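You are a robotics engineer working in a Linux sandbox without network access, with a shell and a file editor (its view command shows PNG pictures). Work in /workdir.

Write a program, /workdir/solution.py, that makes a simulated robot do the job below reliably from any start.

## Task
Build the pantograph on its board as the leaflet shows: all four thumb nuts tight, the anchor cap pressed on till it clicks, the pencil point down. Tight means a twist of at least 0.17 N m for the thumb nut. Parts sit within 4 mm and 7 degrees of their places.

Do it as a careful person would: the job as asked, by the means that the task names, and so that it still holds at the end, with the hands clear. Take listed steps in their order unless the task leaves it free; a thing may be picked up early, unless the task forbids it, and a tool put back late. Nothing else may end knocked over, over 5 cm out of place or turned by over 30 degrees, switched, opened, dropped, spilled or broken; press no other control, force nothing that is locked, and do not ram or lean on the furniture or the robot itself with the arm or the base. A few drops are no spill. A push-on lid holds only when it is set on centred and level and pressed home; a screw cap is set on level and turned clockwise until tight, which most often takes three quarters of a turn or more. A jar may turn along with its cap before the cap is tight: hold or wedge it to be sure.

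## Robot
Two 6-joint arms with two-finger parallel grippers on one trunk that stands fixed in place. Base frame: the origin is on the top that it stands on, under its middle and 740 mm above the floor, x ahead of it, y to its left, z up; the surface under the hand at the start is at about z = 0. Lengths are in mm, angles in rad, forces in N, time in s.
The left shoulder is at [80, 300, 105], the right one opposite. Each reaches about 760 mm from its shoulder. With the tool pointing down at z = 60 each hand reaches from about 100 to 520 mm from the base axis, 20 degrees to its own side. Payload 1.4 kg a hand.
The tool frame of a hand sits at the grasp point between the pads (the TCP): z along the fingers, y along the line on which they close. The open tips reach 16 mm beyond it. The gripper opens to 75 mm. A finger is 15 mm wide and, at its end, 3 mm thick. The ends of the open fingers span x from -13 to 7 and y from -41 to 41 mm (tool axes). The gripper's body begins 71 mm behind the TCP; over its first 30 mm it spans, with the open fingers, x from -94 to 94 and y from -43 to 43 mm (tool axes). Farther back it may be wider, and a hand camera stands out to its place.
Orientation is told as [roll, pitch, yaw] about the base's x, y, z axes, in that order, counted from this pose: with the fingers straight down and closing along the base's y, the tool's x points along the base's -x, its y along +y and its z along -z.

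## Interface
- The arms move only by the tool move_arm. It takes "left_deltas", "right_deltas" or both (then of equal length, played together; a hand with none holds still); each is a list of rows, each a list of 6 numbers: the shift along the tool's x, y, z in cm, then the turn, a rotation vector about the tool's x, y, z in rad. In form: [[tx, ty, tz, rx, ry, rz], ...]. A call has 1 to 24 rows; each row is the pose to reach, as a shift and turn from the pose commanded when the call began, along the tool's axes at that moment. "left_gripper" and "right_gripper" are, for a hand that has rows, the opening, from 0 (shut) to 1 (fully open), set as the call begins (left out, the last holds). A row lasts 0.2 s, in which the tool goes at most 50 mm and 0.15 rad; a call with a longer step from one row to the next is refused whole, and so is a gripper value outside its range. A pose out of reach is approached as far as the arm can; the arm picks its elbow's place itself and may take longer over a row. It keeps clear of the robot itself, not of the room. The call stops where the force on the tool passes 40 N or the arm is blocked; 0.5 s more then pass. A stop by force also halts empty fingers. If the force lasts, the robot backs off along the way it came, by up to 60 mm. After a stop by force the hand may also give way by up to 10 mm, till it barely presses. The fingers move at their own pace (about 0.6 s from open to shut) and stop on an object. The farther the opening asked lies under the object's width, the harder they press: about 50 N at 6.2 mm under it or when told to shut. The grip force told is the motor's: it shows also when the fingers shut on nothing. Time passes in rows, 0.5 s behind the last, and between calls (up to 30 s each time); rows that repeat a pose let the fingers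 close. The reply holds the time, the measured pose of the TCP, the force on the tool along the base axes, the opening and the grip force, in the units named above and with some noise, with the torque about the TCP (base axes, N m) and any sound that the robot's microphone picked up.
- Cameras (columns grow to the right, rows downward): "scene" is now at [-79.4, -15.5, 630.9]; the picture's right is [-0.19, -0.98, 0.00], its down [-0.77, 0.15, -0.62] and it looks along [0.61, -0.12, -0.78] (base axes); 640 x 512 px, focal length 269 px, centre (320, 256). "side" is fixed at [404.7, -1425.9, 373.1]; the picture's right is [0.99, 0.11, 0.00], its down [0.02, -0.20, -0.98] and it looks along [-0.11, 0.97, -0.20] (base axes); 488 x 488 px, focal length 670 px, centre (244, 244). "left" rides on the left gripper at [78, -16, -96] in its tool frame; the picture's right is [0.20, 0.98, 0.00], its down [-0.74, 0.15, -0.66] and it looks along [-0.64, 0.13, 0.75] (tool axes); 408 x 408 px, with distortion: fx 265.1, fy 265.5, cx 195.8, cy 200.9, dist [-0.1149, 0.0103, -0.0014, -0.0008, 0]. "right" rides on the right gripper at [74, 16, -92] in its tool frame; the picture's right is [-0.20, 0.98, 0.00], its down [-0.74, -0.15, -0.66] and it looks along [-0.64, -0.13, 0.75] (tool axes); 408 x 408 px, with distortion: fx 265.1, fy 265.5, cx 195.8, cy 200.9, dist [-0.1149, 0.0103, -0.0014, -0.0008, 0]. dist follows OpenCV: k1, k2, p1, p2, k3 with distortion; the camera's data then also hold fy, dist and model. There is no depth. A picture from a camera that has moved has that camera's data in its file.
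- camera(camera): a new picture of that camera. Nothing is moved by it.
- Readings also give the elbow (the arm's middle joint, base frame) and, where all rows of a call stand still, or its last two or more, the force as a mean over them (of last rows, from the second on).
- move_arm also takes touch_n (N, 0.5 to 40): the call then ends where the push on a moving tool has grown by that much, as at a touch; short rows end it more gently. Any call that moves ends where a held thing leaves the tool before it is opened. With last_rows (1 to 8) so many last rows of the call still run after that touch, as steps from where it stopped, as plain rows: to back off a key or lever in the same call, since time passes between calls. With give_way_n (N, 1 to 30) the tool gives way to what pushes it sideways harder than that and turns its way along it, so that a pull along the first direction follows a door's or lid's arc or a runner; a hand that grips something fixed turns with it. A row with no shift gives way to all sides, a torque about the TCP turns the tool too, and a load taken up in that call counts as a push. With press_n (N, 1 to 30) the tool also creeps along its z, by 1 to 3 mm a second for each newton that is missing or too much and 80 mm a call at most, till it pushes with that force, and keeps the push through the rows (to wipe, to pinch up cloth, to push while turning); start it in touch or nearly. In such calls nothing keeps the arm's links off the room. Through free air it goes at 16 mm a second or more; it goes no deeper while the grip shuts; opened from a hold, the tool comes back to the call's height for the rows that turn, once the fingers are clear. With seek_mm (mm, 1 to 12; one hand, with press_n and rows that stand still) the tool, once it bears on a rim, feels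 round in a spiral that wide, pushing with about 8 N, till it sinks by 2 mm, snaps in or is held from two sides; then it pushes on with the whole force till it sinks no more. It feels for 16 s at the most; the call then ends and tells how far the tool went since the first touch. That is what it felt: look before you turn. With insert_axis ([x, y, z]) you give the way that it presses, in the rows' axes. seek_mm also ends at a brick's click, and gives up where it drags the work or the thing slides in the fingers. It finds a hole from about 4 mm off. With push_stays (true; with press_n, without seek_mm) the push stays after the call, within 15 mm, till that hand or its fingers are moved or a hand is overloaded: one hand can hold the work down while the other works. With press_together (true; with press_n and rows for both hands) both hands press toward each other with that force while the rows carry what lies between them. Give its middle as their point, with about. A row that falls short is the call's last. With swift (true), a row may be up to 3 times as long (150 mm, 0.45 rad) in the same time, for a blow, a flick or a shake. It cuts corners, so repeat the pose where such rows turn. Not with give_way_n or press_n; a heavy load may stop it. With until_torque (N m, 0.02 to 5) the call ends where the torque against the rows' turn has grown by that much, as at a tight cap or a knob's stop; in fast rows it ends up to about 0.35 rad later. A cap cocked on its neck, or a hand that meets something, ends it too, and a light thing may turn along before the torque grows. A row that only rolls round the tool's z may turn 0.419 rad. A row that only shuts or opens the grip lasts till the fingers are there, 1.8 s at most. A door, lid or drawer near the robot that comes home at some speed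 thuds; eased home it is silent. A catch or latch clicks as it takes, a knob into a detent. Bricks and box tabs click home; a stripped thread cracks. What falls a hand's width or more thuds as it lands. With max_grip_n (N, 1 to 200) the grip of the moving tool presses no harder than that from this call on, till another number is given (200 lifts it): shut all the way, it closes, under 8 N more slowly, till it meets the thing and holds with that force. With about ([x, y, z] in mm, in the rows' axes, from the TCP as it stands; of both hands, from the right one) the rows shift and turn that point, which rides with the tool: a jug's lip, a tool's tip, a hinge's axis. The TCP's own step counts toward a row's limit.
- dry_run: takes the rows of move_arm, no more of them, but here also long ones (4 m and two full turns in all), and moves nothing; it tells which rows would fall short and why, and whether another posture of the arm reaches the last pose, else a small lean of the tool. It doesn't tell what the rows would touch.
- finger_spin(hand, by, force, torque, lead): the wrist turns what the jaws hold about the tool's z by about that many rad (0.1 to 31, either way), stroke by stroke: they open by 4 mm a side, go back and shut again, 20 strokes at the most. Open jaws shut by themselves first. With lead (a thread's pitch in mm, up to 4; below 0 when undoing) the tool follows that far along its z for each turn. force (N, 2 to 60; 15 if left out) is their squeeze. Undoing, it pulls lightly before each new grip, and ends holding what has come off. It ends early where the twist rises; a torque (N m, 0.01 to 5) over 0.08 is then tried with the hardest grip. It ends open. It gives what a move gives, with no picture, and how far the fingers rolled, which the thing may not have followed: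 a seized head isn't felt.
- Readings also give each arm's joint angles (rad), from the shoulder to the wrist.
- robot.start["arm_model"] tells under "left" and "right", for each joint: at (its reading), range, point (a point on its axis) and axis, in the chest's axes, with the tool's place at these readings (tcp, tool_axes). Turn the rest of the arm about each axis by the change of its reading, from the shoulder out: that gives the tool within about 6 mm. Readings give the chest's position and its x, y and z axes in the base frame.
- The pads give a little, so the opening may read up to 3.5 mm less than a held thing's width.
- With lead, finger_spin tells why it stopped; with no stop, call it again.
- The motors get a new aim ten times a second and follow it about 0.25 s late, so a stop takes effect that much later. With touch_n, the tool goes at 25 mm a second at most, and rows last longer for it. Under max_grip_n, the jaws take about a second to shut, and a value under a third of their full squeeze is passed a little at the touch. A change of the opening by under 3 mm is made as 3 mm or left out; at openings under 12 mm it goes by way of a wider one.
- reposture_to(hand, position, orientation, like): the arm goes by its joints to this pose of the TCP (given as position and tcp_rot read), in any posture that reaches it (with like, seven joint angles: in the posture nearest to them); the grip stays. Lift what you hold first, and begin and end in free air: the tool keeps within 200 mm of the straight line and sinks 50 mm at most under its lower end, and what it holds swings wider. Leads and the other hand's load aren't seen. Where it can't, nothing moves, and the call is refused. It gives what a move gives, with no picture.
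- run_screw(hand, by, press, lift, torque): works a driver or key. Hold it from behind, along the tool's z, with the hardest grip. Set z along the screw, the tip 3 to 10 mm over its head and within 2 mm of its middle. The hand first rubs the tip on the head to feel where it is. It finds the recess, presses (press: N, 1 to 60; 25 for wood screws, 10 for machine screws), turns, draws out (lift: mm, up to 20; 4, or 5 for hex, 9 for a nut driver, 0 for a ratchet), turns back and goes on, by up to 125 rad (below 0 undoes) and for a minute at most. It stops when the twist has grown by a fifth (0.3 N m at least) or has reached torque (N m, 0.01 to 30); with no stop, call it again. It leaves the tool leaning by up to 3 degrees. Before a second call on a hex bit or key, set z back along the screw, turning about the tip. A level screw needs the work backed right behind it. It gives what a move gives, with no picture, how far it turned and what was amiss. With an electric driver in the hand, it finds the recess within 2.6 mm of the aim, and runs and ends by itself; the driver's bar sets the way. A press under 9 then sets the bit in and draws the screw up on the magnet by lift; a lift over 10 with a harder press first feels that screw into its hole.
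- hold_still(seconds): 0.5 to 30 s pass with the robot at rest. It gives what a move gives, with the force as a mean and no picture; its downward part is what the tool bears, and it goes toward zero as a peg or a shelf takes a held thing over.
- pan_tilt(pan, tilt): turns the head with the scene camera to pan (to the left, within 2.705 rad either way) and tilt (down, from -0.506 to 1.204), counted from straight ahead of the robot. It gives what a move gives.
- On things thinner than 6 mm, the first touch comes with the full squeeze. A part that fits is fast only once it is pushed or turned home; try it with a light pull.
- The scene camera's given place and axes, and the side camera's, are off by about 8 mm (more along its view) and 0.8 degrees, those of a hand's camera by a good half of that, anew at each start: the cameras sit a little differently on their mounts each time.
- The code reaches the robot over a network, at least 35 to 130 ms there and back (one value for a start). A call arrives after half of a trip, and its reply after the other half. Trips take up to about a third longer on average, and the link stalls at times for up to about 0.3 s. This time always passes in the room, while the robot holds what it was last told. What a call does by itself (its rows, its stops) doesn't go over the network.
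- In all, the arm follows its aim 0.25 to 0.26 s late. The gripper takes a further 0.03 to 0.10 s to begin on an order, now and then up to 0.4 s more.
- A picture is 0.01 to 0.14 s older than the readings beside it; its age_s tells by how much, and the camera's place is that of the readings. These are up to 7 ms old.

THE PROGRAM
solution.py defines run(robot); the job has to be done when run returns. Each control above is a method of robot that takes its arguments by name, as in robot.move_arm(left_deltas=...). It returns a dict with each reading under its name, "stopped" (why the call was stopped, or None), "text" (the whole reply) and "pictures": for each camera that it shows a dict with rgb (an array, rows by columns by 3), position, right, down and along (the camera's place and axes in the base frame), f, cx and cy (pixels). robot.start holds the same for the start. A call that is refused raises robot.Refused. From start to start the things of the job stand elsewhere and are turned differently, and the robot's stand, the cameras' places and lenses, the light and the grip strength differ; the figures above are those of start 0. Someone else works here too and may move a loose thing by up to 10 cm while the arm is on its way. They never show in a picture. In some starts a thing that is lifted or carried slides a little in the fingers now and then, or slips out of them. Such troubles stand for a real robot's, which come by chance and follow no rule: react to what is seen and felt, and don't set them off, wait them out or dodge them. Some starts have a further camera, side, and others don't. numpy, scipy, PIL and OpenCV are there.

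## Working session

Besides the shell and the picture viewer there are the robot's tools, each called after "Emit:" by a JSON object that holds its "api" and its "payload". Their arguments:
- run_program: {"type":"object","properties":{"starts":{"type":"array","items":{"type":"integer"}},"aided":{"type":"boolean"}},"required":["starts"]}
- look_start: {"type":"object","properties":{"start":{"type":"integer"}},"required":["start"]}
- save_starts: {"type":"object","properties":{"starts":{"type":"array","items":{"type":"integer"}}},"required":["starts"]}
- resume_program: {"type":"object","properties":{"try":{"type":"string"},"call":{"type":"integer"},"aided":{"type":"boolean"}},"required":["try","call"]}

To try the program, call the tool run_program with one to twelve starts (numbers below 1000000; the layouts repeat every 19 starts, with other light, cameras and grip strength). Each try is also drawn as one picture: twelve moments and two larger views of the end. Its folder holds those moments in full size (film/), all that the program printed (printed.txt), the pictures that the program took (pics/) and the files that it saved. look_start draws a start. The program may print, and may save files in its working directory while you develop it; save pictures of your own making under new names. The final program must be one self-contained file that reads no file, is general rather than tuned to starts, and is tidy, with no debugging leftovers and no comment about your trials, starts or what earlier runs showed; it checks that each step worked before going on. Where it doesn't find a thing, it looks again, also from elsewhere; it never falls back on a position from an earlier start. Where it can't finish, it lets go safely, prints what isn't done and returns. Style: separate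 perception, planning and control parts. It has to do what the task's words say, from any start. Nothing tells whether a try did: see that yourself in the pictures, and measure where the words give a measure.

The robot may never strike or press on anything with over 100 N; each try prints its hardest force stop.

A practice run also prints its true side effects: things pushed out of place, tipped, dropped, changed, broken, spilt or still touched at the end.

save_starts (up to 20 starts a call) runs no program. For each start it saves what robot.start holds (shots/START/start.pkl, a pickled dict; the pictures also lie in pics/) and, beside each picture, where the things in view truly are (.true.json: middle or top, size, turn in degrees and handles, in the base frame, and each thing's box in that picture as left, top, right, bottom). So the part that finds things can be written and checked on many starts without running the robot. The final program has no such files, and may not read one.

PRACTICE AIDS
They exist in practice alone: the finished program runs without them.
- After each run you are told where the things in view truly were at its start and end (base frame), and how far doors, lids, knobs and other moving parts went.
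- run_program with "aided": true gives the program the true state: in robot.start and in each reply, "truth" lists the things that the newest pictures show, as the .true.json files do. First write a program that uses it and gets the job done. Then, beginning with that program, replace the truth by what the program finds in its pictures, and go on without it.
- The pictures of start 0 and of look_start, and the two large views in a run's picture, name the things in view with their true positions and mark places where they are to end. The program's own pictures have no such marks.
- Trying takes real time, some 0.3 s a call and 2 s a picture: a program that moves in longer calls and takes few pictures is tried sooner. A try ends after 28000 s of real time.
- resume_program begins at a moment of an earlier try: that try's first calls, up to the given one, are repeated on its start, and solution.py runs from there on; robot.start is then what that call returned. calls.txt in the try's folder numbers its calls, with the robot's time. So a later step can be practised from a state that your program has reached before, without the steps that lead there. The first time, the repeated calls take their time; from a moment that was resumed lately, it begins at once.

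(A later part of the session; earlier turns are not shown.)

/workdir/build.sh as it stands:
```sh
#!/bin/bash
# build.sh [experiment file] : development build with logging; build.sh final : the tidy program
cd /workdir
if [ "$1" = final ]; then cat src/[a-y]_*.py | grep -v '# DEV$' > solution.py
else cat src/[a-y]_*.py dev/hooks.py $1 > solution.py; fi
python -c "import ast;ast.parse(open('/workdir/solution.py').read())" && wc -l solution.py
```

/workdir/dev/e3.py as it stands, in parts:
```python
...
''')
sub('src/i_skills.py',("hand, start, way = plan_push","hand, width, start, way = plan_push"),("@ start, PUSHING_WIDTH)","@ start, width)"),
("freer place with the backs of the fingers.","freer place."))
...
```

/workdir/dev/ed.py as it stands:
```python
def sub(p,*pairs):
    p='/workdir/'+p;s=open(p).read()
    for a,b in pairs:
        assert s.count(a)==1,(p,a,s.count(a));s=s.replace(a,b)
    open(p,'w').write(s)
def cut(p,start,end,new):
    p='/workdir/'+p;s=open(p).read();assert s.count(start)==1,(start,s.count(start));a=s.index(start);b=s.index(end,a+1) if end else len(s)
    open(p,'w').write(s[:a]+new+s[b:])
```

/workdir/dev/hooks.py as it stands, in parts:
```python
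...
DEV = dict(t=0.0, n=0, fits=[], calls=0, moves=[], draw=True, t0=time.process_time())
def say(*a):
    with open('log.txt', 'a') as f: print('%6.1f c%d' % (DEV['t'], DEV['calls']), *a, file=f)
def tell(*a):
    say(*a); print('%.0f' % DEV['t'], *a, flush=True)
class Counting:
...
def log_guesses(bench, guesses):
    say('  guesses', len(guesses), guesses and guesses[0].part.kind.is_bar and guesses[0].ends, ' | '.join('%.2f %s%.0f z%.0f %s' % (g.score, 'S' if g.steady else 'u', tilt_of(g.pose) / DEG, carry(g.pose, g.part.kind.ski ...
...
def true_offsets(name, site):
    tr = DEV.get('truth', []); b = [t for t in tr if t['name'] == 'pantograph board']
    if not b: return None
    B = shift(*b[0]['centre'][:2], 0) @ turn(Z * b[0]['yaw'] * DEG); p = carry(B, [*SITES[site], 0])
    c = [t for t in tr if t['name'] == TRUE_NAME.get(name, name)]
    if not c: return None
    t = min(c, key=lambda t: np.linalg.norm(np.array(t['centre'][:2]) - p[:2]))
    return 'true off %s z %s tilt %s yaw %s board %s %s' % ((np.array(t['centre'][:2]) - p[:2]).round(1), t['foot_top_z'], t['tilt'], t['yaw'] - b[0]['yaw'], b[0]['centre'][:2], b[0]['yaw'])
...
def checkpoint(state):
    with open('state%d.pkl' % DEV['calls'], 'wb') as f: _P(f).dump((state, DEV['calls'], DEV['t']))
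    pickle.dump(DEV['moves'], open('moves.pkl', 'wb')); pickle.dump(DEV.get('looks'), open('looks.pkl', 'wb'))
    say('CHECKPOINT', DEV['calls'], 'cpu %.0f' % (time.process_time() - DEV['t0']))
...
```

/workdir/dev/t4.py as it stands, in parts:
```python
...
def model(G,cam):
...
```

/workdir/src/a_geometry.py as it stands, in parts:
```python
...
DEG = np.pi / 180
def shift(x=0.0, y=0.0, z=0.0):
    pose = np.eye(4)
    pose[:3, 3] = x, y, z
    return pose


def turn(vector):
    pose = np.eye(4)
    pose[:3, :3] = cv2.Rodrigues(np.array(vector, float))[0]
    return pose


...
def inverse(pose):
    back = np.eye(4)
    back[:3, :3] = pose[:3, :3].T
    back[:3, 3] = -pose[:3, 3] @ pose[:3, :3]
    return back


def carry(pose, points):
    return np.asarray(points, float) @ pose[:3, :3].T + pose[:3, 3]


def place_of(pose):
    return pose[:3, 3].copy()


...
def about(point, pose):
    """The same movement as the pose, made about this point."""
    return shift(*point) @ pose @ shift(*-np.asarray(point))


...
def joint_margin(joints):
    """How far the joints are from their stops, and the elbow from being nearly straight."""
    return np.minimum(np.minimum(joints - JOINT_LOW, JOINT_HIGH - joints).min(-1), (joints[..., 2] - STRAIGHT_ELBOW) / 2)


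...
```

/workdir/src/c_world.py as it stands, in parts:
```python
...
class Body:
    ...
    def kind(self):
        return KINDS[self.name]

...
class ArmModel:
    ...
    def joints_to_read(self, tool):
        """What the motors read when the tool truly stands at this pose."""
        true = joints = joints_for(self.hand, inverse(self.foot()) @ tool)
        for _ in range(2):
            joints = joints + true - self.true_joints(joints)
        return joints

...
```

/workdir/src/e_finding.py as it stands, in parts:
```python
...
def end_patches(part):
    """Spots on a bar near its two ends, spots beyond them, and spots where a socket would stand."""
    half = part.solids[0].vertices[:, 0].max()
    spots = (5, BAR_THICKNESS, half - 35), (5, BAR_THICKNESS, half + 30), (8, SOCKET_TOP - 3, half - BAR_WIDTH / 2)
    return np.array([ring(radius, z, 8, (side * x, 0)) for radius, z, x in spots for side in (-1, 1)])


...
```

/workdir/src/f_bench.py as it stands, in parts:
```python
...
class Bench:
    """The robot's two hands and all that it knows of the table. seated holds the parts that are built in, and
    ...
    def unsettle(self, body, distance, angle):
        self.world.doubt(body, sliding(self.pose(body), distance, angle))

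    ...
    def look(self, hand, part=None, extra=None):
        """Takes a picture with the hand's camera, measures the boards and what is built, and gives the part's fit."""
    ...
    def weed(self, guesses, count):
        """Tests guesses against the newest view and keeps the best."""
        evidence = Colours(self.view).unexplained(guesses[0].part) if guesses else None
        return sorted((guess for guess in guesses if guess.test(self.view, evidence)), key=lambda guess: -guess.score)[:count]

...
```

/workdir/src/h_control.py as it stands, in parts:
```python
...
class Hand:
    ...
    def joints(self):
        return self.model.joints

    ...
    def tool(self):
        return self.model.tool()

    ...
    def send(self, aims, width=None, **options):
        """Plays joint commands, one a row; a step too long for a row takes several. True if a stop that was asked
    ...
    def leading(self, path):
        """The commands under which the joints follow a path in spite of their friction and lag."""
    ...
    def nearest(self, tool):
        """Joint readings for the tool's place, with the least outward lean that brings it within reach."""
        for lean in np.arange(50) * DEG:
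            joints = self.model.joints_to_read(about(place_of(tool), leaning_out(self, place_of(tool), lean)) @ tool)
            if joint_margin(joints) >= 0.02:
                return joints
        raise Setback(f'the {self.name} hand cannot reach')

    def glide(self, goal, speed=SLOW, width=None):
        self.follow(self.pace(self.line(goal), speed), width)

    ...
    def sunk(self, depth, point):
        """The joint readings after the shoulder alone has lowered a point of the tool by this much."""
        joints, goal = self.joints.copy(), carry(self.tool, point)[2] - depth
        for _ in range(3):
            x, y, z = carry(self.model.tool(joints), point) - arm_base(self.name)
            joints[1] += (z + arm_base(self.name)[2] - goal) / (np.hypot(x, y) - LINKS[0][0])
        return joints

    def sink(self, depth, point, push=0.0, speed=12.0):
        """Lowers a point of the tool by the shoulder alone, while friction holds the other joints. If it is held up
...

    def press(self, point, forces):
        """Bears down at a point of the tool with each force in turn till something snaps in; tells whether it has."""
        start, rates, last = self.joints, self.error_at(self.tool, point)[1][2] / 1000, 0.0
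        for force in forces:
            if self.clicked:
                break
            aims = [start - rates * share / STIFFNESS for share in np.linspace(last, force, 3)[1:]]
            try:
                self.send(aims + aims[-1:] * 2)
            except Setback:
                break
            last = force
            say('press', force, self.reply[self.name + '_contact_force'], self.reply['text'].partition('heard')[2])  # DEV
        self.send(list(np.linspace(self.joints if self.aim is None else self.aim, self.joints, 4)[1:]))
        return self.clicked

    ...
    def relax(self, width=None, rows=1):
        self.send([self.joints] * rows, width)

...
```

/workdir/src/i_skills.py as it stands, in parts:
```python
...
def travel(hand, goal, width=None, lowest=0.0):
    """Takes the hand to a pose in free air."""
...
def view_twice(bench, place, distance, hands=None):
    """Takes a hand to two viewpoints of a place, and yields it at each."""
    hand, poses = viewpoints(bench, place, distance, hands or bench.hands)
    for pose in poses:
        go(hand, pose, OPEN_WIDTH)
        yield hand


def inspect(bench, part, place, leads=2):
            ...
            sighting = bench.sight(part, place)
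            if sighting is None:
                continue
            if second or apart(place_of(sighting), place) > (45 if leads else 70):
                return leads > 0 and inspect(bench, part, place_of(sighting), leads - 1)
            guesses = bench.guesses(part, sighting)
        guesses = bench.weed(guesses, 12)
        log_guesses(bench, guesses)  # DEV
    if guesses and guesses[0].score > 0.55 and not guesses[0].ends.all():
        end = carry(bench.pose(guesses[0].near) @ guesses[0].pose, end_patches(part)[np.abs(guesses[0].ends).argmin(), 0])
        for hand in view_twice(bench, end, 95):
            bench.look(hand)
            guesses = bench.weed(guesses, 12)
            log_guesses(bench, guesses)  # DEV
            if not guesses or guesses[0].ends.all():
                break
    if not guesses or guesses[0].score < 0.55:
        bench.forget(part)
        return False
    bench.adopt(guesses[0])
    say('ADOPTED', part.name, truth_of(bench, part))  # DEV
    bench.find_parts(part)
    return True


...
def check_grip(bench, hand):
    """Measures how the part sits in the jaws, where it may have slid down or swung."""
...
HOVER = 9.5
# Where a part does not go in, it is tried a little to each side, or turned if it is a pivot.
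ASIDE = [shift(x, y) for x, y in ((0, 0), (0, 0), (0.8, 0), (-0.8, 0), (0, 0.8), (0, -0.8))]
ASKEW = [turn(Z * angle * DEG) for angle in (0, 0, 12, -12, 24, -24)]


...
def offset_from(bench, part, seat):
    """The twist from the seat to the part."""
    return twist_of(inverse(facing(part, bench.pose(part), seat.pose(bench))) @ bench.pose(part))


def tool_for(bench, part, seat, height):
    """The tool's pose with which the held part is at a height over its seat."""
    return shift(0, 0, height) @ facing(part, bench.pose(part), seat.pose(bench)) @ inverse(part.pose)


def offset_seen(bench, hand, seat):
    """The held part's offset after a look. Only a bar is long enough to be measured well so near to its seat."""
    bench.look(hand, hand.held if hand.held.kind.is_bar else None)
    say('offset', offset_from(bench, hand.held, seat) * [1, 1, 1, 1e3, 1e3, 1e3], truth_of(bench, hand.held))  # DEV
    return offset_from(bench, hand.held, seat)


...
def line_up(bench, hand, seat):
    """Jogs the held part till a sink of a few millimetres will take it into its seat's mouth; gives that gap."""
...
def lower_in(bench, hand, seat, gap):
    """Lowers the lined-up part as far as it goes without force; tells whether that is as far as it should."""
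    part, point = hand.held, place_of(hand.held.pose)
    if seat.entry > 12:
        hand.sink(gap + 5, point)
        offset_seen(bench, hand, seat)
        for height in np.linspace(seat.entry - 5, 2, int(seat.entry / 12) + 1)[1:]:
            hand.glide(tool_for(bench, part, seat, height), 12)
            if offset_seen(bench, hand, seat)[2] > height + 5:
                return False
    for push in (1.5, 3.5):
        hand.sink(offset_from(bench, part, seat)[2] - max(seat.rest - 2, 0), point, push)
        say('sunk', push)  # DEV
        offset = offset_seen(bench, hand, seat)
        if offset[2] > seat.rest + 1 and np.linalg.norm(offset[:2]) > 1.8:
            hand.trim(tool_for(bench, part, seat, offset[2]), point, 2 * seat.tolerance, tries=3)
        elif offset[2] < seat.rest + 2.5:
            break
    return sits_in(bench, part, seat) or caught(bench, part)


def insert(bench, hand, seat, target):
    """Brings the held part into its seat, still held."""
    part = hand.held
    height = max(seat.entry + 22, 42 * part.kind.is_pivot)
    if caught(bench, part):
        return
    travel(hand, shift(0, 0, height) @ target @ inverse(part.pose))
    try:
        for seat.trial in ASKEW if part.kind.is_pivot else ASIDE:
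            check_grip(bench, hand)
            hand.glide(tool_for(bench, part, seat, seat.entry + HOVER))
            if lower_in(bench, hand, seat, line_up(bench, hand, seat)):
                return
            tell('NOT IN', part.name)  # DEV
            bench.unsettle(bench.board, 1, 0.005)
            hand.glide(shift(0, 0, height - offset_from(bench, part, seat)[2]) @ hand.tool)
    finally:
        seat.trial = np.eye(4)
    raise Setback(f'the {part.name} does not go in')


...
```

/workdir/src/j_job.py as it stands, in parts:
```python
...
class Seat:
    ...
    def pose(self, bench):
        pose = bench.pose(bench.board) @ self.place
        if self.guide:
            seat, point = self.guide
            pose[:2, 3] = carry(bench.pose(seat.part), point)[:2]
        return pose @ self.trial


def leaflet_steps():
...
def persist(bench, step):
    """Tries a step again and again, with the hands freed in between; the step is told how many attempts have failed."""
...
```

```bash
cd /workdir && cat > /tmp/e2.py <<'EOF'
from ed import *
sub('src/i_skills.py',
('''    if guesses and guesses[0].score > 0.55 and not guesses[0].ends.all():
        end = carry(bench.pose(guesses[0].near) @ guesses[0].pose, end_patches(part)[np.abs(guesses[0].ends).argmin(), 0])
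        for hand in view_twice(bench, end, 95):
            bench.look(hand)
            guesses = bench.weed(guesses, 12)
            log_guesses(bench, guesses)  # DEV
            if not guesses or guesses[0].ends.all():
                break
''','''    for side in (0, 1):
        if guesses and guesses[0].score > 0.55 and not guesses[0].ends[side::2].all():
            end = carry(bench.pose(guesses[0].near) @ guesses[0].pose, end_patches(part)[4 + side, 0])
            for hand in view_twice(bench, end, 95):
                bench.look(hand)
                guesses = bench.weed(guesses, 12)
                log_guesses(bench, guesses)  # DEV
                if not guesses or guesses[0].ends[side::2].all():
                    break
'''))
sub('src/h_control.py',
('''    def press(self, point, forces):
''','''    def rock(self, depth, point, angle):
        """Bears down like sink, while it turns round the point by an angle and its wrist shakes to and fro."""
        centre, rows, start = carry(self.tool, point), np.arange(1, 19), self.model.tool(self.sunk(depth, point))
        path = [self.nearest(about(centre, turn(Z * angle * row / len(rows))) @ start) for row in rows]
        shakes = 0.045 * np.sin(rows * np.pi / 3) * [np.cos(rows * 0.17), np.sin(rows * 0.17)]
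        aims = self.leading(path) + np.pad(shakes.T, ((0, 0), (3, 1)))
        self.send(list(aims) + [aims[-1]])

    def press(self, point, forces):
'''))
EOF
PYTHONPATH=/workdir/dev python /tmp/e2.py; cat exp/h1.py | head -50; cat res.sh
```

```text
def run(robot):
    global DRAGGING
    robot = Counting(robot)
    bench, steps = Bench(robot), leaflet_steps()
    bench.steps = steps
    persist(bench, functools.partial(prepare, bench))
    for s in steps: s.guide = None
    parts = [p for p in bench.parts if p.name in ('thumb nut', 'anchor cap') and p.known]
    def odd(p): return p.parent is not bench.tray or np.abs(place_of(inverse(bench.tray.pose) @ shift(*bench.middle(p)))[:2] / [105, 95]).max() > 1
    parts = [p for p in parts if odd(p)]
    tell('odd', len(parts))
    for part in parts:
        seat = steps[8 if part.name == 'thumb nut' else 12]; seat.pushes = []
        def step(attempt):
            global DRAGGING
            for k in range(7):
                locate(bench, part)
                can = plan_transfer(bench, part, seat, 0) is not None
                tell(k, part.name, bench.middle(part).round(), truth_of(bench, part), 'takeable', can)
                if k and can: return
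                pinch = plan_pinch(bench, part, 1 + attempt) if k % 3 < 2 else None
                if pinch:
                    tell('   pinch skew %.0f' % np.degrees(np.arcsin(abs(pinch[2][:3, 1] @ bench.pose(part)[:3, 2]))), 'to', carry(pinch[3], bench.middle(part)).round())
                    lift_clear(bench, part, *pinch)
                else:
                    tell('   push')
                    push_clear(bench, part, seat.pushes, 1 + attempt)
        with contextlib.suppress(Setback):
            persist(bench, step)
        checkpoint(bench)
    withdraw(bench)
#!/bin/bash
# res.sh RUN_S CALL [steps end] : build a program that resumes from a checkpoint
cd /workdir
cat > exp/res.py <<X
def run(robot):
    robot = Counting(robot)
    bench = restore(robot, '/workdir/runs/${1/_/_start}/state$2.pkl')
    try:
        work(bench, bench.steps[:${3:-99}])
    except Setback as s:
        tell('STOP', s)
    checkpoint(bench)
X
./build.sh exp/res.py
```

```bash
cd /workdir && cat > /tmp/e3.py <<'EOF'
from ed import *
cut('src/h_control.py','    def rock(self, depth','    def press(self, point, forces):','''    def rock(self, point, angle):
        """Goes on bearing down after a sink, while it turns round the point by an angle and its wrist shakes to and fro."""
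        centre, rows = carry(self.tool, point), np.arange(1, 19)
        path = np.array([self.nearest(about(centre, turn(Z * angle * row / len(rows))) @ self.tool) for row in rows])
        aims = np.array(self.leading(path))
        aims[:, 1] = path[:, 1] + self.aim[1] - self.joints[1]
        aims[:, 3:5] += 0.045 * np.sin(rows * np.pi / 3)[:, None] * np.c_[np.cos(rows * 0.17), np.sin(rows * 0.17)]
        self.send([*aims, aims[-1]])

''')
EOF
PYTHONPATH=/workdir/dev python /tmp/e3.py; grep -n "def rock" -A14 src/h_control.py; cat > exp/k1.py <<'EOF'
def run(robot):
    robot = Counting(robot)
    bench, steps = Bench(robot), leaflet_steps()
    bench.steps = steps
    persist(bench, functools.partial(prepare, bench))
    seat = steps[0]
    persist(bench, functools.partial(fetch, bench, seat))
    hand = seat.transfer.hand; part = hand.held
    travel(hand, shift(0, 0, 42) @ seat.transfer.target @ inverse(part.pose))
    out = []
    for k, (x, y, a) in enumerate([(.9, 0, 0), (0, .9, 0), (-.9, 0, 0), (0, -.9, 0), (0, 0, 10), (0, 0, -10), (.7, .7, -9), (-.7, .7, 9)]):
        try:
            seat.trial = shift(x, y) @ turn(Z * a * DEG)
            check_grip(bench, hand)
            hand.glide(tool_for(bench, part, seat, seat.entry + HOVER))
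            gap = line_up(bench, hand, seat); point = place_of(part.pose); res = 'X'; zs = []
            for stage, (push, ang) in enumerate([(1.5, None), (3.5, None), (0, 0), (0, 10), (0, -20), (7, None)]):
                if ang is None: hand.sink(offset_from(bench, part, seat)[2], point, push)
                else: hand.rock(point, ang * DEG)
                z = offset_seen(bench, hand, seat)[2]; zs.append(int(round(z)))
                say('STAGE', k, stage, z, hand.reply[hand.name + '_contact_force'], true_offsets(part.name, 'left'))
                if z < 3.5: res = stage; break
            out.append('%s%s' % (res, zs[:-1] if res != 'X' else zs))
            hand.relax()
            hand.sink(offset_from(bench, part, seat)[2] - 14, point)
            bench.unsettle(bench.board, 1, 0.005)
            hand.glide(shift(0, 0, 42 - offset_from(bench, part, seat)[2]) @ hand.tool)
        except Setback as s:
            out.append(str(s)[:30])
    tell(hand.name, ' '.join(out).replace(', ', ','))
    checkpoint(bench)
EOF
./build.sh exp/k1.py
```

```text
216:    def rock(self, point, angle):
217-        """Goes on bearing down after a sink, while it turns round the point by an angle and its wrist shakes to and fro."""
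218-        centre, rows = carry(self.tool, point), np.arange(1, 19)
219-        path = np.array([self.nearest(about(centre, turn(Z * angle * row / len(rows))) @ self.tool) for row in rows])
220-        aims = np.array(self.leading(path))
221-        aims[:, 1] = path[:, 1] + self.aim[1] - self.joints[1]
222-        aims[:, 3:5] += 0.045 * np.sin(rows * np.pi / 3)[:, None] * np.c_[np.cos(rows * 0.17), np.sin(rows * 0.17)]
223-        self.send([*aims, aims[-1]])
224-
225-    def press(self, point, forces):
226-        """Bears down at a point of the tool with each force in turn till something snaps in; tells whether it has."""
227-        start, rates, last = self.joints, self.error_at(self.tool, point)[1][2] / 1000, 0.0
228-        for force in forces:
229-            if self.clicked:
230-                break
2783 solution.py
```

Emit:
{"api": "run_program", "payload": {"starts": [223,212,227,214,216,210], "aided": true}}

```text
start 223: the program ran to its end; ended at 296 s after 207 calls; force stops 0; side effects: pg pivot2 is still touched; picture: runs/049_start223/film.png
truly, at the start (base frame, mm): pantograph board middle [301.0, 25.0, 23.0], turned -93.0 degrees; pivot middle [316.0, -200.0, 34.0], turned -87.0 degrees; pivot middle [450.0, -350.0, 21.0], turned -38.0 degrees; pivot middle [267.0, -420.0, 21.0], turned -161.0 degrees; tracer pivot middle [387.0, -414.0, 21.0], turned 17.0 degrees; plain long bar middle [378.0, 371.0, 30.0], turned -87.0 degrees; socket bar middle [322.0, 369.0, 37.0], turned -87.0 degrees; short bar middle [266.0, 366.0, 30.0], turned -87.0 degrees; short bar middle [210.0, 364.0, 30.0], turned -87.0 degrees; thick pencil middle [391.0, -309.0, 44.0], turned -87.0 degrees; thumb nut middle [194.0, -201.0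, 12.0], turned -87.0 degrees; thumb nut middle [201.0, -397.0, 11.0], turned -45.0 degrees; thumb nut middle [256.0, -277.0, 25.0], turned 25.0 degrees; thumb nut middle [382.0, -266.0, 25.0], turned -88.0 degrees; anchor cap middle [345.0, -365.0, 27.0], turned 112.0 degrees; pivot board middle [315.0, -284.0, 20.0], turned -87.0 degrees
truly, at the end (base frame, mm): pantograph board middle [301.0, 25.0, 23.0], turned -93.0 degrees; pivot middle [316.0, -200.0, 34.0], turned -87.0 degrees; pivot middle [450.0, -350.0, 21.0], turned -38.0 degrees; pivot middle [309.0, 92.0, 39.0], turned 36.0 degrees; tracer pivot middle [387.0, -414.0, 21.0], turned 17.0 degrees; plain long bar middle [378.0, 371.0, 30.0], turned -87.0 degrees; socket bar middle [322.0, 369.0, 37.0], turned -87.0 degrees; short bar middle [266.0, 366.0, 30.0], turned -87.0 degrees; short bar middle [210.0, 364.0, 30.0], turned -87.0 degrees; thick pencil middle [391.0, -309.0, 44.0], turned -87.0 degrees; thumb nut middle [194.0, -201.0, 12.0], turned -87.0 degrees; thumb nut middle [201.0, -397.0, 11.0], turned -45.0 degrees; thumb nut middle [256.0, -277.0, 25.0], turned 25.0 degrees; thumb nut middle [382.0, -266.0, 25.0], turned -88.0 degrees; anchor cap middle [345.0, -365.0, 27.0], turned 112.0 degrees; leaflet middle [553.0, -1.0, 133.0], turned -93.0 degrees
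296 right 1[7] 2[7,6] 1[6] 0[] the right hand cannot reach 3[6,6,6] 3[8,7,6] the right hand cannot reach

start 212: the program ran to its end; ended at 346 s after 200 calls; force stops 0; side effects: pg pivot1 is still touched; picture: runs/049_start212/film.png
truly, at the start (base frame, mm): pantograph board middle [280.0, 183.0, 23.0], turned -87.0 degrees; pivot middle [304.0, -69.0, 34.0], turned -96.0 degrees; pivot middle [409.0, -215.0, 21.0], turned 145.0 degrees; pivot middle [293.0, -180.0, 34.0], turned -96.0 degrees; tracer pivot middle [287.0, -236.0, 34.0], turned -96.0 degrees; plain long bar middle [369.0, 540.0, 30.0], turned -87.0 degrees; socket bar middle [313.0, 537.0, 37.0], turned -87.0 degrees; short bar middle [257.0, 533.0, 30.0], turned -87.0 degrees; short bar middle [202.0, 530.0, 30.0], turned -87.0 degrees; thick pencil middle [363.0, -188.0, 44.0], turned -96.0 degrees; thumb nut middle [238.0, -41.0, 25.0], turned 129.0 degrees; thumb nut middle [253.0, -167.0, 25.0], turned -90.0 degrees; thumb nut middle [349.0, -274.0, 25.0], turned -152.0 degrees; thumb nut middle [202.0, -273.0, 11.0], turned 179.0 degrees; anchor cap middle [250.0, -281.0, 9.0], turned 56.0 degrees; leaflet middle [546.0, 186.0, 133.0], turned -86.0 degrees
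truly, at the end (base frame, mm): pantograph board middle [280.0, 183.0, 23.0], turned -87.0 degrees; pivot middle [304.0, -69.0, 34.0], turned -96.0 degrees; pivot middle [282.0, 251.0, 73.0], turned -89.0 degrees; pivot middle [293.0, -180.0, 34.0], turned -96.0 degrees; tracer pivot middle [287.0, -236.0, 34.0], turned -96.0 degrees; plain long bar middle [369.0, 540.0, 30.0], turned -87.0 degrees; socket bar middle [313.0, 537.0, 37.0], turned -87.0 degrees; short bar middle [257.0, 533.0, 30.0], turned -87.0 degrees; short bar middle [202.0, 530.0, 30.0], turned -87.0 degrees; thick pencil middle [363.0, -188.0, 44.0], turned -96.0 degrees; thumb nut middle [238.0, -41.0, 25.0], turned 129.0 degrees; thumb nut middle [253.0, -167.0, 25.0], turned -90.0 degrees; thumb nut middle [349.0, -274.0, 25.0], turned -152.0 degrees; thumb nut middle [202.0, -273.0, 11.0], turned 179.0 degrees; anchor cap middle [250.0, -281.0, 9.0], turned 56.0 degrees; leaflet middle [546.0, 186.0, 133.0], turned -86.0 degrees
345 left 0[] 0[] 0[] 0[] X[7,7,7,7,9,9] 3[7,7,7] 3[7,7,7] X[7,7,7,7,9,8]

start 227: the program ran to its end; ended at 249 s after 172 calls; force stops 0; side effects: pg pivot0 is still touched; picture: runs/049_start227/film.png
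truly, at the start (base frame, mm): pantograph board middle [327.0, 18.0, 23.0], turned -90.0 degrees; pivot middle [380.0, -201.0, 34.0], turned -90.0 degrees; pivot middle [253.0, -396.0, 21.0], turned -158.0 degrees; pivot middle [499.0, -237.0, 21.0], turned 162.0 degrees; tracer pivot middle [380.0, -369.0, 34.0], turned -90.0 degrees; plain long bar middle [431.0, 362.0, 30.0], turned -78.0 degrees; socket bar middle [376.0, 350.0, 37.0], turned -78.0 degrees; short bar middle [321.0, 338.0, 30.0], turned -78.0 degrees; short bar middle [266.0, 326.0, 30.0], turned -78.0 degrees; thick pencil middle [451.0, -314.0, 44.0], turned -90.0 degrees; thumb nut middle [297.0, -226.0, 25.0], turned 15.0 degrees; thumb nut middle [425.0, -400.0, 25.0], turned 26.0 degrees; thumb nut middle [292.0, -312.0, 26.0], turned -172.0 degrees; thumb nut middle [483.0, -381.0, 25.0], turned -113.0 degrees; anchor cap middle [376.0, -323.0, 27.0], turned 141.0 degrees; pivot board middle [375.0, -285.0, 20.0], turned -90.0 degrees
truly, at the end (base frame, mm): pantograph board middle [327.0, 18.0, 23.0], turned -90.0 degrees; pivot middle [332.0, 86.0, 39.0], turned 39.0 degrees; pivot middle [253.0, -396.0, 21.0], turned -158.0 degrees; pivot middle [499.0, -237.0, 21.0], turned 162.0 degrees; tracer pivot middle [380.0, -369.0, 34.0], turned -90.0 degrees; plain long bar middle [431.0, 362.0, 30.0], turned -78.0 degrees; socket bar middle [376.0, 350.0, 37.0], turned -78.0 degrees; short bar middle [321.0, 338.0, 30.0], turned -78.0 degrees; short bar middle [266.0, 326.0, 30.0], turned -78.0 degrees; thick pencil middle [451.0, -314.0, 44.0], turned -90.0 degrees; thumb nut middle [297.0, -226.0, 25.0], turned 15.0 degrees; thumb nut middle [425.0, -400.0, 25.0], turned 26.0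 degrees; thumb nut middle [292.0, -312.0, 26.0], turned -172.0 degrees; thumb nut middle [483.0, -381.0, 25.0], turned -113.0 degrees; anchor cap middle [376.0, -323.0, 27.0], turned 141.0 degrees; bar board middle [349.0, 344.0, 13.0], turned -78.0 degrees
249 right 1[5] 0[] 0[] 0[] the right hand cannot reach 3[7,6,7] 3[8,8,7] the right hand cannot reach

start 214: the program ran to its end; ended at 325 s after 197 calls; force stops 0; side effects: pg pivot2 is still touched; picture: runs/049_start214/film.png
truly, at the start (base frame, mm): pantograph board middle [376.0, 142.0, 23.0], turned -91.0 degrees; pivot middle [380.0, -101.0, 34.0], turned -90.0 degrees; pivot middle [497.0, -220.0, 21.0], turned -39.0 degrees; pivot middle [339.0, -315.0, 21.0], turned 30.0 degrees; tracer pivot middle [380.0, -269.0, 34.0], turned -90.0 degrees; plain long bar middle [420.0, 475.0, 30.0], turned -92.0 degrees; socket bar middle [364.0, 477.0, 37.0], turned -92.0 degrees; short bar middle [308.0, 479.0, 30.0], turned -92.0 degrees; short bar middle [252.0, 480.0, 30.0], turned -92.0 degrees; thick pencil middle [451.0, -214.0, 44.0], turned -90.0 degrees; thumb nut middle [283.0, -89.0, 25.0], turned -32.0 degrees; thumb nut middle [388.0, -179.0, 25.0], turned -95.0 degrees; thumb nut middle [443.0, -90.0, 25.0], turned -146.0 degrees; thumb nut middle [483.0, -273.0, 25.0], turned -147.0 degrees; anchor cap middle [317.0, -205.0, 27.0], turned 39.0 degrees; bar board middle [336.0, 478.0, 13.0], turned -92.0 degrees
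truly, at the end (base frame, mm): pantograph board middle [376.0, 142.0, 23.0], turned -91.0 degrees; pivot middle [380.0, -101.0, 34.0], turned -90.0 degrees; pivot middle [497.0, -220.0, 21.0], turned -39.0 degrees; pivot middle [386.0, 209.0, 74.0], turned -154.0 degrees; tracer pivot middle [380.0, -269.0, 34.0], turned -90.0 degrees; plain long bar middle [420.0, 475.0, 30.0], turned -92.0 degrees; socket bar middle [364.0, 477.0, 37.0], turned -92.0 degrees; short bar middle [308.0, 479.0, 30.0], turned -92.0 degrees; short bar middle [252.0, 480.0, 30.0], turned -92.0 degrees; thick pencil middle [451.0, -214.0, 44.0], turned -90.0 degrees; thumb nut middle [283.0, -89.0, 25.0], turned -32.0 degrees; thumb nut middle [388.0, -179.0, 25.0], turned -95.0 degrees; thumb nut middle [443.0, -90.0, 25.0], turned -146.0 degrees; thumb nut middle [483.0, -273.0, 25.0], turned -147.0 degrees; anchor cap middle [317.0, -205.0, 27.0], turned 39.0 degrees; leaflet middle [602.0, 77.0, 133.0], turned -90.0 degrees
325 left 0[] 0[] 0[] 0[] 5[7,7,7,7,5] 3[8,7,7] 3[7,7,7] 5[6,7,7,7,4]

start 216: the program ran to its end; ended at 296 s after 210 calls; force stops 0; side effects: pg pivot2 is still touched; picture: runs/049_start216/film.png
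truly, at the start (base frame, mm): pantograph board middle [312.0, -22.0, 23.0], turned -93.0 degrees; pivot middle [330.0, -251.0, 34.0], turned -90.0 degrees; pivot middle [450.0, -433.0, 21.0], turned 37.0 degrees; pivot middle [330.0, -363.0, 34.0], turned -90.0 degrees; tracer pivot middle [323.0, -465.0, 21.0], turned -166.0 degrees; plain long bar middle [381.0, 326.0, 30.0], turned -86.0 degrees; socket bar middle [325.0, 322.0, 37.0], turned -86.0 degrees; short bar middle [269.0, 319.0, 30.0], turned -86.0 degrees; short bar middle [213.0, 315.0, 30.0], turned -86.0 degrees; thick pencil middle [401.0, -364.0, 44.0], turned -90.0 degrees; thumb nut middle [289.0, -263.0, 25.0], turned 20.0 degrees; thumb nut middle [228.0, -324.0, 25.0], turned -88.0 degrees; thumb nut middle [351.0, -310.0, 25.0], turned -148.0 degrees; thumb nut middle [387.0, -452.0, 25.0], turned 59.0 degrees; anchor cap middle [403.0, -399.0, 27.0], turned 140.0 degrees; pivot board middle [325.0, -335.0, 20.0], turned -90.0 degrees
truly, at the end (base frame, mm): pantograph board middle [312.0, -22.0, 23.0], turned -93.0 degrees; pivot middle [330.0, -251.0, 34.0], turned -90.0 degrees; pivot middle [450.0, -433.0, 21.0], turned 37.0 degrees; pivot middle [322.0, 48.0, 72.0], turned 23.0 degrees; tracer pivot middle [323.0, -465.0, 21.0], turned -166.0 degrees; plain long bar middle [381.0, 326.0, 30.0], turned -86.0 degrees; socket bar middle [325.0, 322.0, 37.0], turned -86.0 degrees; short bar middle [269.0, 319.0, 30.0], turned -86.0 degrees; short bar middle [213.0, 315.0, 30.0], turned -86.0 degrees; thick pencil middle [401.0, -364.0, 44.0], turned -90.0 degrees; thumb nut middle [289.0, -263.0, 25.0], turned 20.0 degrees; thumb nut middle [228.0, -324.0, 25.0], turned -88.0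 degrees; thumb nut middle [351.0, -310.0, 25.0], turned -148.0 degrees; thumb nut middle [387.0, -452.0, 25.0], turned 59.0 degrees; anchor cap middle [403.0, -399.0, 27.0], turned 140.0 degrees; leaflet middle [555.0, -62.0, 133.0], turned -88.0 degrees
296 right 0[] 0[] 0[] 0[] 5[8,8,8,8,9] 3[8,7,8] 3[8,8,8] X[8,8,8,8,7,5]

start 210: the program ran to its end; ended at 291 s after 209 calls; force stops 0; side effects: pg pivot1 is still touched; picture: runs/049_start210/film.png
truly, at the start (base frame, mm): pantograph board middle [308.0, 78.0, 23.0], turned -85.0 degrees; pivot middle [205.0, -164.0, 21.0], turned 120.0 degrees; pivot middle [330.0, -207.0, 34.0], turned -90.0 degrees; pivot middle [449.0, -206.0, 21.0], turned 113.0 degrees; tracer pivot middle [360.0, -371.0, 21.0], turned -146.0 degrees; plain long bar middle [358.0, 426.0, 30.0], turned -81.0 degrees; socket bar middle [303.0, 418.0, 37.0], turned -81.0 degrees; short bar middle [247.0, 409.0, 30.0], turned -81.0 degrees; short bar middle [192.0, 401.0, 30.0], turned -81.0 degrees; thick pencil middle [401.0, -264.0, 44.0], turned -90.0 degrees; thumb nut middle [363.0, -169.0, 25.0], turned -20.0 degrees; thumb nut middle [255.0, -207.0, 25.0], turned -90.0 degrees; thumb nut middle [294.0, -297.0, 25.0], turned 95.0 degrees; thumb nut middle [414.0, -362.0, 12.0], turned -179.0 degrees; anchor cap middle [208.0, -361.0, 9.0], turned -47.0 degrees; bar board middle [275.0, 413.0, 13.0], turned -81.0 degrees
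truly, at the end (base frame, mm): pantograph board middle [308.0, 78.0, 23.0], turned -85.0 degrees; pivot middle [205.0, -164.0, 21.0], turned 120.0 degrees; pivot middle [307.0, 143.0, 71.0], turned 153.0 degrees; pivot middle [449.0, -206.0, 21.0], turned 113.0 degrees; tracer pivot middle [360.0, -371.0, 21.0], turned -146.0 degrees; plain long bar middle [358.0, 426.0, 30.0], turned -81.0 degrees; socket bar middle [303.0, 418.0, 37.0], turned -81.0 degrees; short bar middle [247.0, 409.0, 30.0], turned -81.0 degrees; short bar middle [192.0, 401.0, 30.0], turned -81.0 degrees; thick pencil middle [401.0, -264.0, 44.0], turned -90.0 degrees; thumb nut middle [363.0, -169.0, 25.0], turned -20.0 degrees; thumb nut middle [255.0, -207.0, 25.0], turned -90.0 degrees; thumb nut middle [294.0, -297.0, 25.0], turned 95.0 degrees; thumb nut middle [414.0, -362.0, 12.0], turned -179.0 degrees; anchor cap middle [208.0, -361.0, 9.0], turned -47.0 degrees; leaflet middle [562.0, 55.0, 133.0], turned -87.0 degrees
291 right 0[] 0[] 2[8,7] 1[7] 4[7,7,7,7] 3[7,7,7] 3[7,7,7] 4[7,7,7,7]
```

```bash
cd /workdir && cat > /tmp/e4.py <<'EOF'
from ed import *
sub('src/h_control.py',
('''        path = np.array([self.nearest(about(centre, turn(Z * angle * row / len(rows))) @ self.tool) for row in rows])
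''','''        path = np.array([self.model.joints_to_read(about(centre, turn(Z * angle * row / len(rows))) @ self.tool) for row in rows])
        path = path[np.maximum(np.cumprod(joint_margin(path) >= 0.01).cumsum() - 1, 0)]
'''))
sub('src/i_skills.py',
('''# Where a part does not go in, it is tried a little to each side, or turned if it is a pivot.
ASIDE = [shift(x, y) for x, y in ((0, 0), (0, 0), (0.8, 0), (-0.8, 0), (0, 0.8), (0, -0.8))]
ASKEW = [turn(Z * angle * DEG) for angle in (0, 0, 12, -12, 24, -24)]
''','''# Where a part does not go in, it is tried a little to each side; a pivot is turned as well, and rocked in its pocket's mouth.
TRIALS = (0, 0, 0), (0, 0, 0), (0.8, 0, 22), (-0.8, 0, -22), (0, 0.8, 0), (0, -0.8, 0)
ROCKINGS = 0, 10 * DEG, -24 * DEG
'''),
('''    for push in (1.5, 3.5):
        hand.sink(offset_from(bench, part, seat)[2] - max(seat.rest - 2, 0), point, push)
        say('sunk', push)  # DEV
''','''    for push, rocking in [(1.5, None), (3.5, None)] + [(3.5, angle) for angle in ROCKINGS if part.kind.is_pivot]:
        hand.sink(offset_from(bench, part, seat)[2] - max(seat.rest - 2, 0), point, push)
        if rocking is not None:
            hand.rock(point, rocking)
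        say('sunk', push, rocking)  # DEV
'''),
('''        for seat.trial in ASKEW if part.kind.is_pivot else ASIDE:
''','''        for x, y, yaw in TRIALS:
            seat.trial = shift(x, y) @ turn(Z * yaw * DEG * part.kind.is_pivot)
'''))
EOF
PYTHONPATH=/workdir/dev python /tmp/e4.py; sed -n 60,167p src/a_geometry.py; grep -n "def joints_to_read" -B2 -A22 src/c_world.py
```

```text
def carry(pose, points):
    return np.asarray(points, float) @ pose[:3, :3].T + pose[:3, 3]


def place_of(pose):
    return pose[:3, 3].copy()


def yaw_of(pose):
    return np.arctan2(pose[1, 0], pose[0, 0])


def adjoint(pose):
    """Takes a twist from the pose's own axes to those that the pose is given in."""
    rotation = pose[:3, :3]
    return np.block([[rotation, np.cross(pose[:3, 3], rotation.T).T], [np.zeros((3, 3)), rotation]])


def unit(vectors):
    return vectors / (np.linalg.norm(vectors, axis=-1, keepdims=True) + 1e-12)


def wrap(angle, period=2 * np.pi):
    return (angle + period / 2) % period - period / 2


def tilt_of(pose):
    return np.arccos(np.clip(pose[2, 2], -1, 1))


def about(point, pose):
    """The same movement as the pose, made about this point."""
    return shift(*point) @ pose @ shift(*-np.asarray(point))


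def apart(a, b):
    """The distance between two points as seen from above."""
    return np.linalg.norm((np.asarray(a)[..., :2] - np.asarray(b)[..., :2]), axis=-1)


def spread(*sigmas):
    return np.diag(np.square(np.array(sigmas, float)))


# ======================================================================================================
# Kinematics. Joints: base, shoulder, elbow, wrist pitch, wrist side, roll; at zero the upper arm is
# upright and the tool points down.
# ======================================================================================================

HANDS = ('left', 'right')
SIDE = {'left': 1, 'right': -1}
DOWN = np.diag([-1.0, 1.0, -1.0, 1.0])
JOINT_AXES = (Z, Y, Y, Y, X, Z)
LINKS = ((20, 0, 0), (0, 0, 264.05), (245, 0, 59.95), (0, 0, -73.95), (0, 0, 0), (-44, 0, -166.3))
JOINT_LOW = np.array([-2.5, -1.5, -1.536, -3.1, -1.53, -2.059])
JOINT_HIGH = np.array([2.5, 2.05, 1.483, -0.035, 1.53, 2.059])
STRAIGHT_ELBOW = -0.9


def arm_base(hand):
    return np.array([60.0, 300.0 * SIDE[hand], 105.0])


def links(hand, joints):
    """The pose of each link at its joint, and last that of the flange."""
    pose = shift(*arm_base(hand))
    for angle, axis, link in zip(joints, JOINT_AXES, LINKS):
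        pose = pose @ turn(axis * angle)
        yield pose
        pose = pose @ shift(*link)
    yield pose


def forward(hand, joints):
    """The tool's pose, and each joint's axis as a twist in the base frame (6x6)."""
    poses, screws = list(links(hand, joints)), []
    for pose, axis in zip(poses, JOINT_AXES):
        (x, y, z), (a, b, c) = pose[:3, 3], pose[:3, :3] @ axis
        screws.append((y * c - z * b, z * a - x * c, x * b - y * a, a, b, c))
    return poses[-1] @ DOWN, np.array(screws).T


def joints_for(hand, tools):
    """The joint angles for poses of the tool; beyond reach, those of the arm stretched toward it."""
    flange = tools @ DOWN
    x, y, z = np.moveaxis(flange[..., :3, 3] - flange[..., :3, :3] @ LINKS[5] - arm_base(hand), -1, 0)
    base = np.arctan2(y, x)
    cos, sin = np.cos(base)[..., None], np.sin(base)[..., None]
    ahead, across = cos * flange[..., 0, :] + sin * flange[..., 1, :], cos * flange[..., 1, :] - sin * flange[..., 0, :]
    pitch = np.arctan2(ahead[..., 2], flange[..., 2, 2])
    out, up = np.hypot(x, y) - LINKS[0][0] - LINKS[3][2] * np.sin(pitch), z - LINKS[3][2] * np.cos(pitch)
    upper, fore, span = LINKS[1][2], np.linalg.norm(LINKS[2]), np.hypot(out, up)
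    shoulder = np.arctan2(out, up) - np.arccos(np.clip((upper ** 2 + span ** 2 - fore ** 2) / (2 * upper * span), -1, 1))
    forearm = (np.arctan2(out - upper * np.sin(shoulder), up - upper * np.cos(shoulder))
               - np.arctan2(LINKS[2][0], LINKS[2][2]))
    return np.stack([base, shoulder, forearm - shoulder, pitch - forearm,
                     -np.arcsin(np.clip(across[..., 2], -1, 1)), np.arctan2(across[..., 0], across[..., 1])], -1)


def joint_margin(joints):
    """How far the joints are from their stops, and the elbow from being nearly straight."""
    return np.minimum(np.minimum(joints - JOINT_LOW, JOINT_HIGH - joints).min(-1), (joints[..., 2] - STRAIGHT_ELBOW) / 2)


def read_pose(reply, hand):
    pose = shift(*reply[hand + '_position'])
    pose[:3, :3] = Rotation.from_euler('xyz', reply[hand + '_tcp_rot']).as_matrix()
    return pose @ DOWN
68-        return np.c_[screws @ self.terms(self.joints, self.play), adjoint(shift(*arm_base(self.hand)))]
69-
70:    def joints_to_read(self, tool):
71-        """What the motors read when the tool truly stands at this pose."""
72-        true = joints = joints_for(self.hand, inverse(self.foot()) @ tool)
73-        for _ in range(2):
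74-            joints = joints + true - self.true_joints(joints)
75-        return joints
76-
77-    def joints_roughly(self, tools):
78-        """The same for many poses at once, with the errors of a usual posture."""
79-        usual = np.array([0, 0.5, 0.2, -0.7, 0, 0])
80-        return joints_for(self.hand, inverse(self.foot()) @ tools) + usual - self.true_joints(usual)
81-
82-
83-class World:
84-    def __init__(self):
85-        self.covariance = np.zeros((0, 0))
86-        self.bodies, self.arms = [], {}
87-
88-    def reserve(self, covariance):
89-        start, size = len(self.covariance), len(covariance)
90-        self.covariance = np.pad(self.covariance, (0, size))
91-        self.covariance[start:, start:] = covariance
92-        return slice(start, start + size)
```

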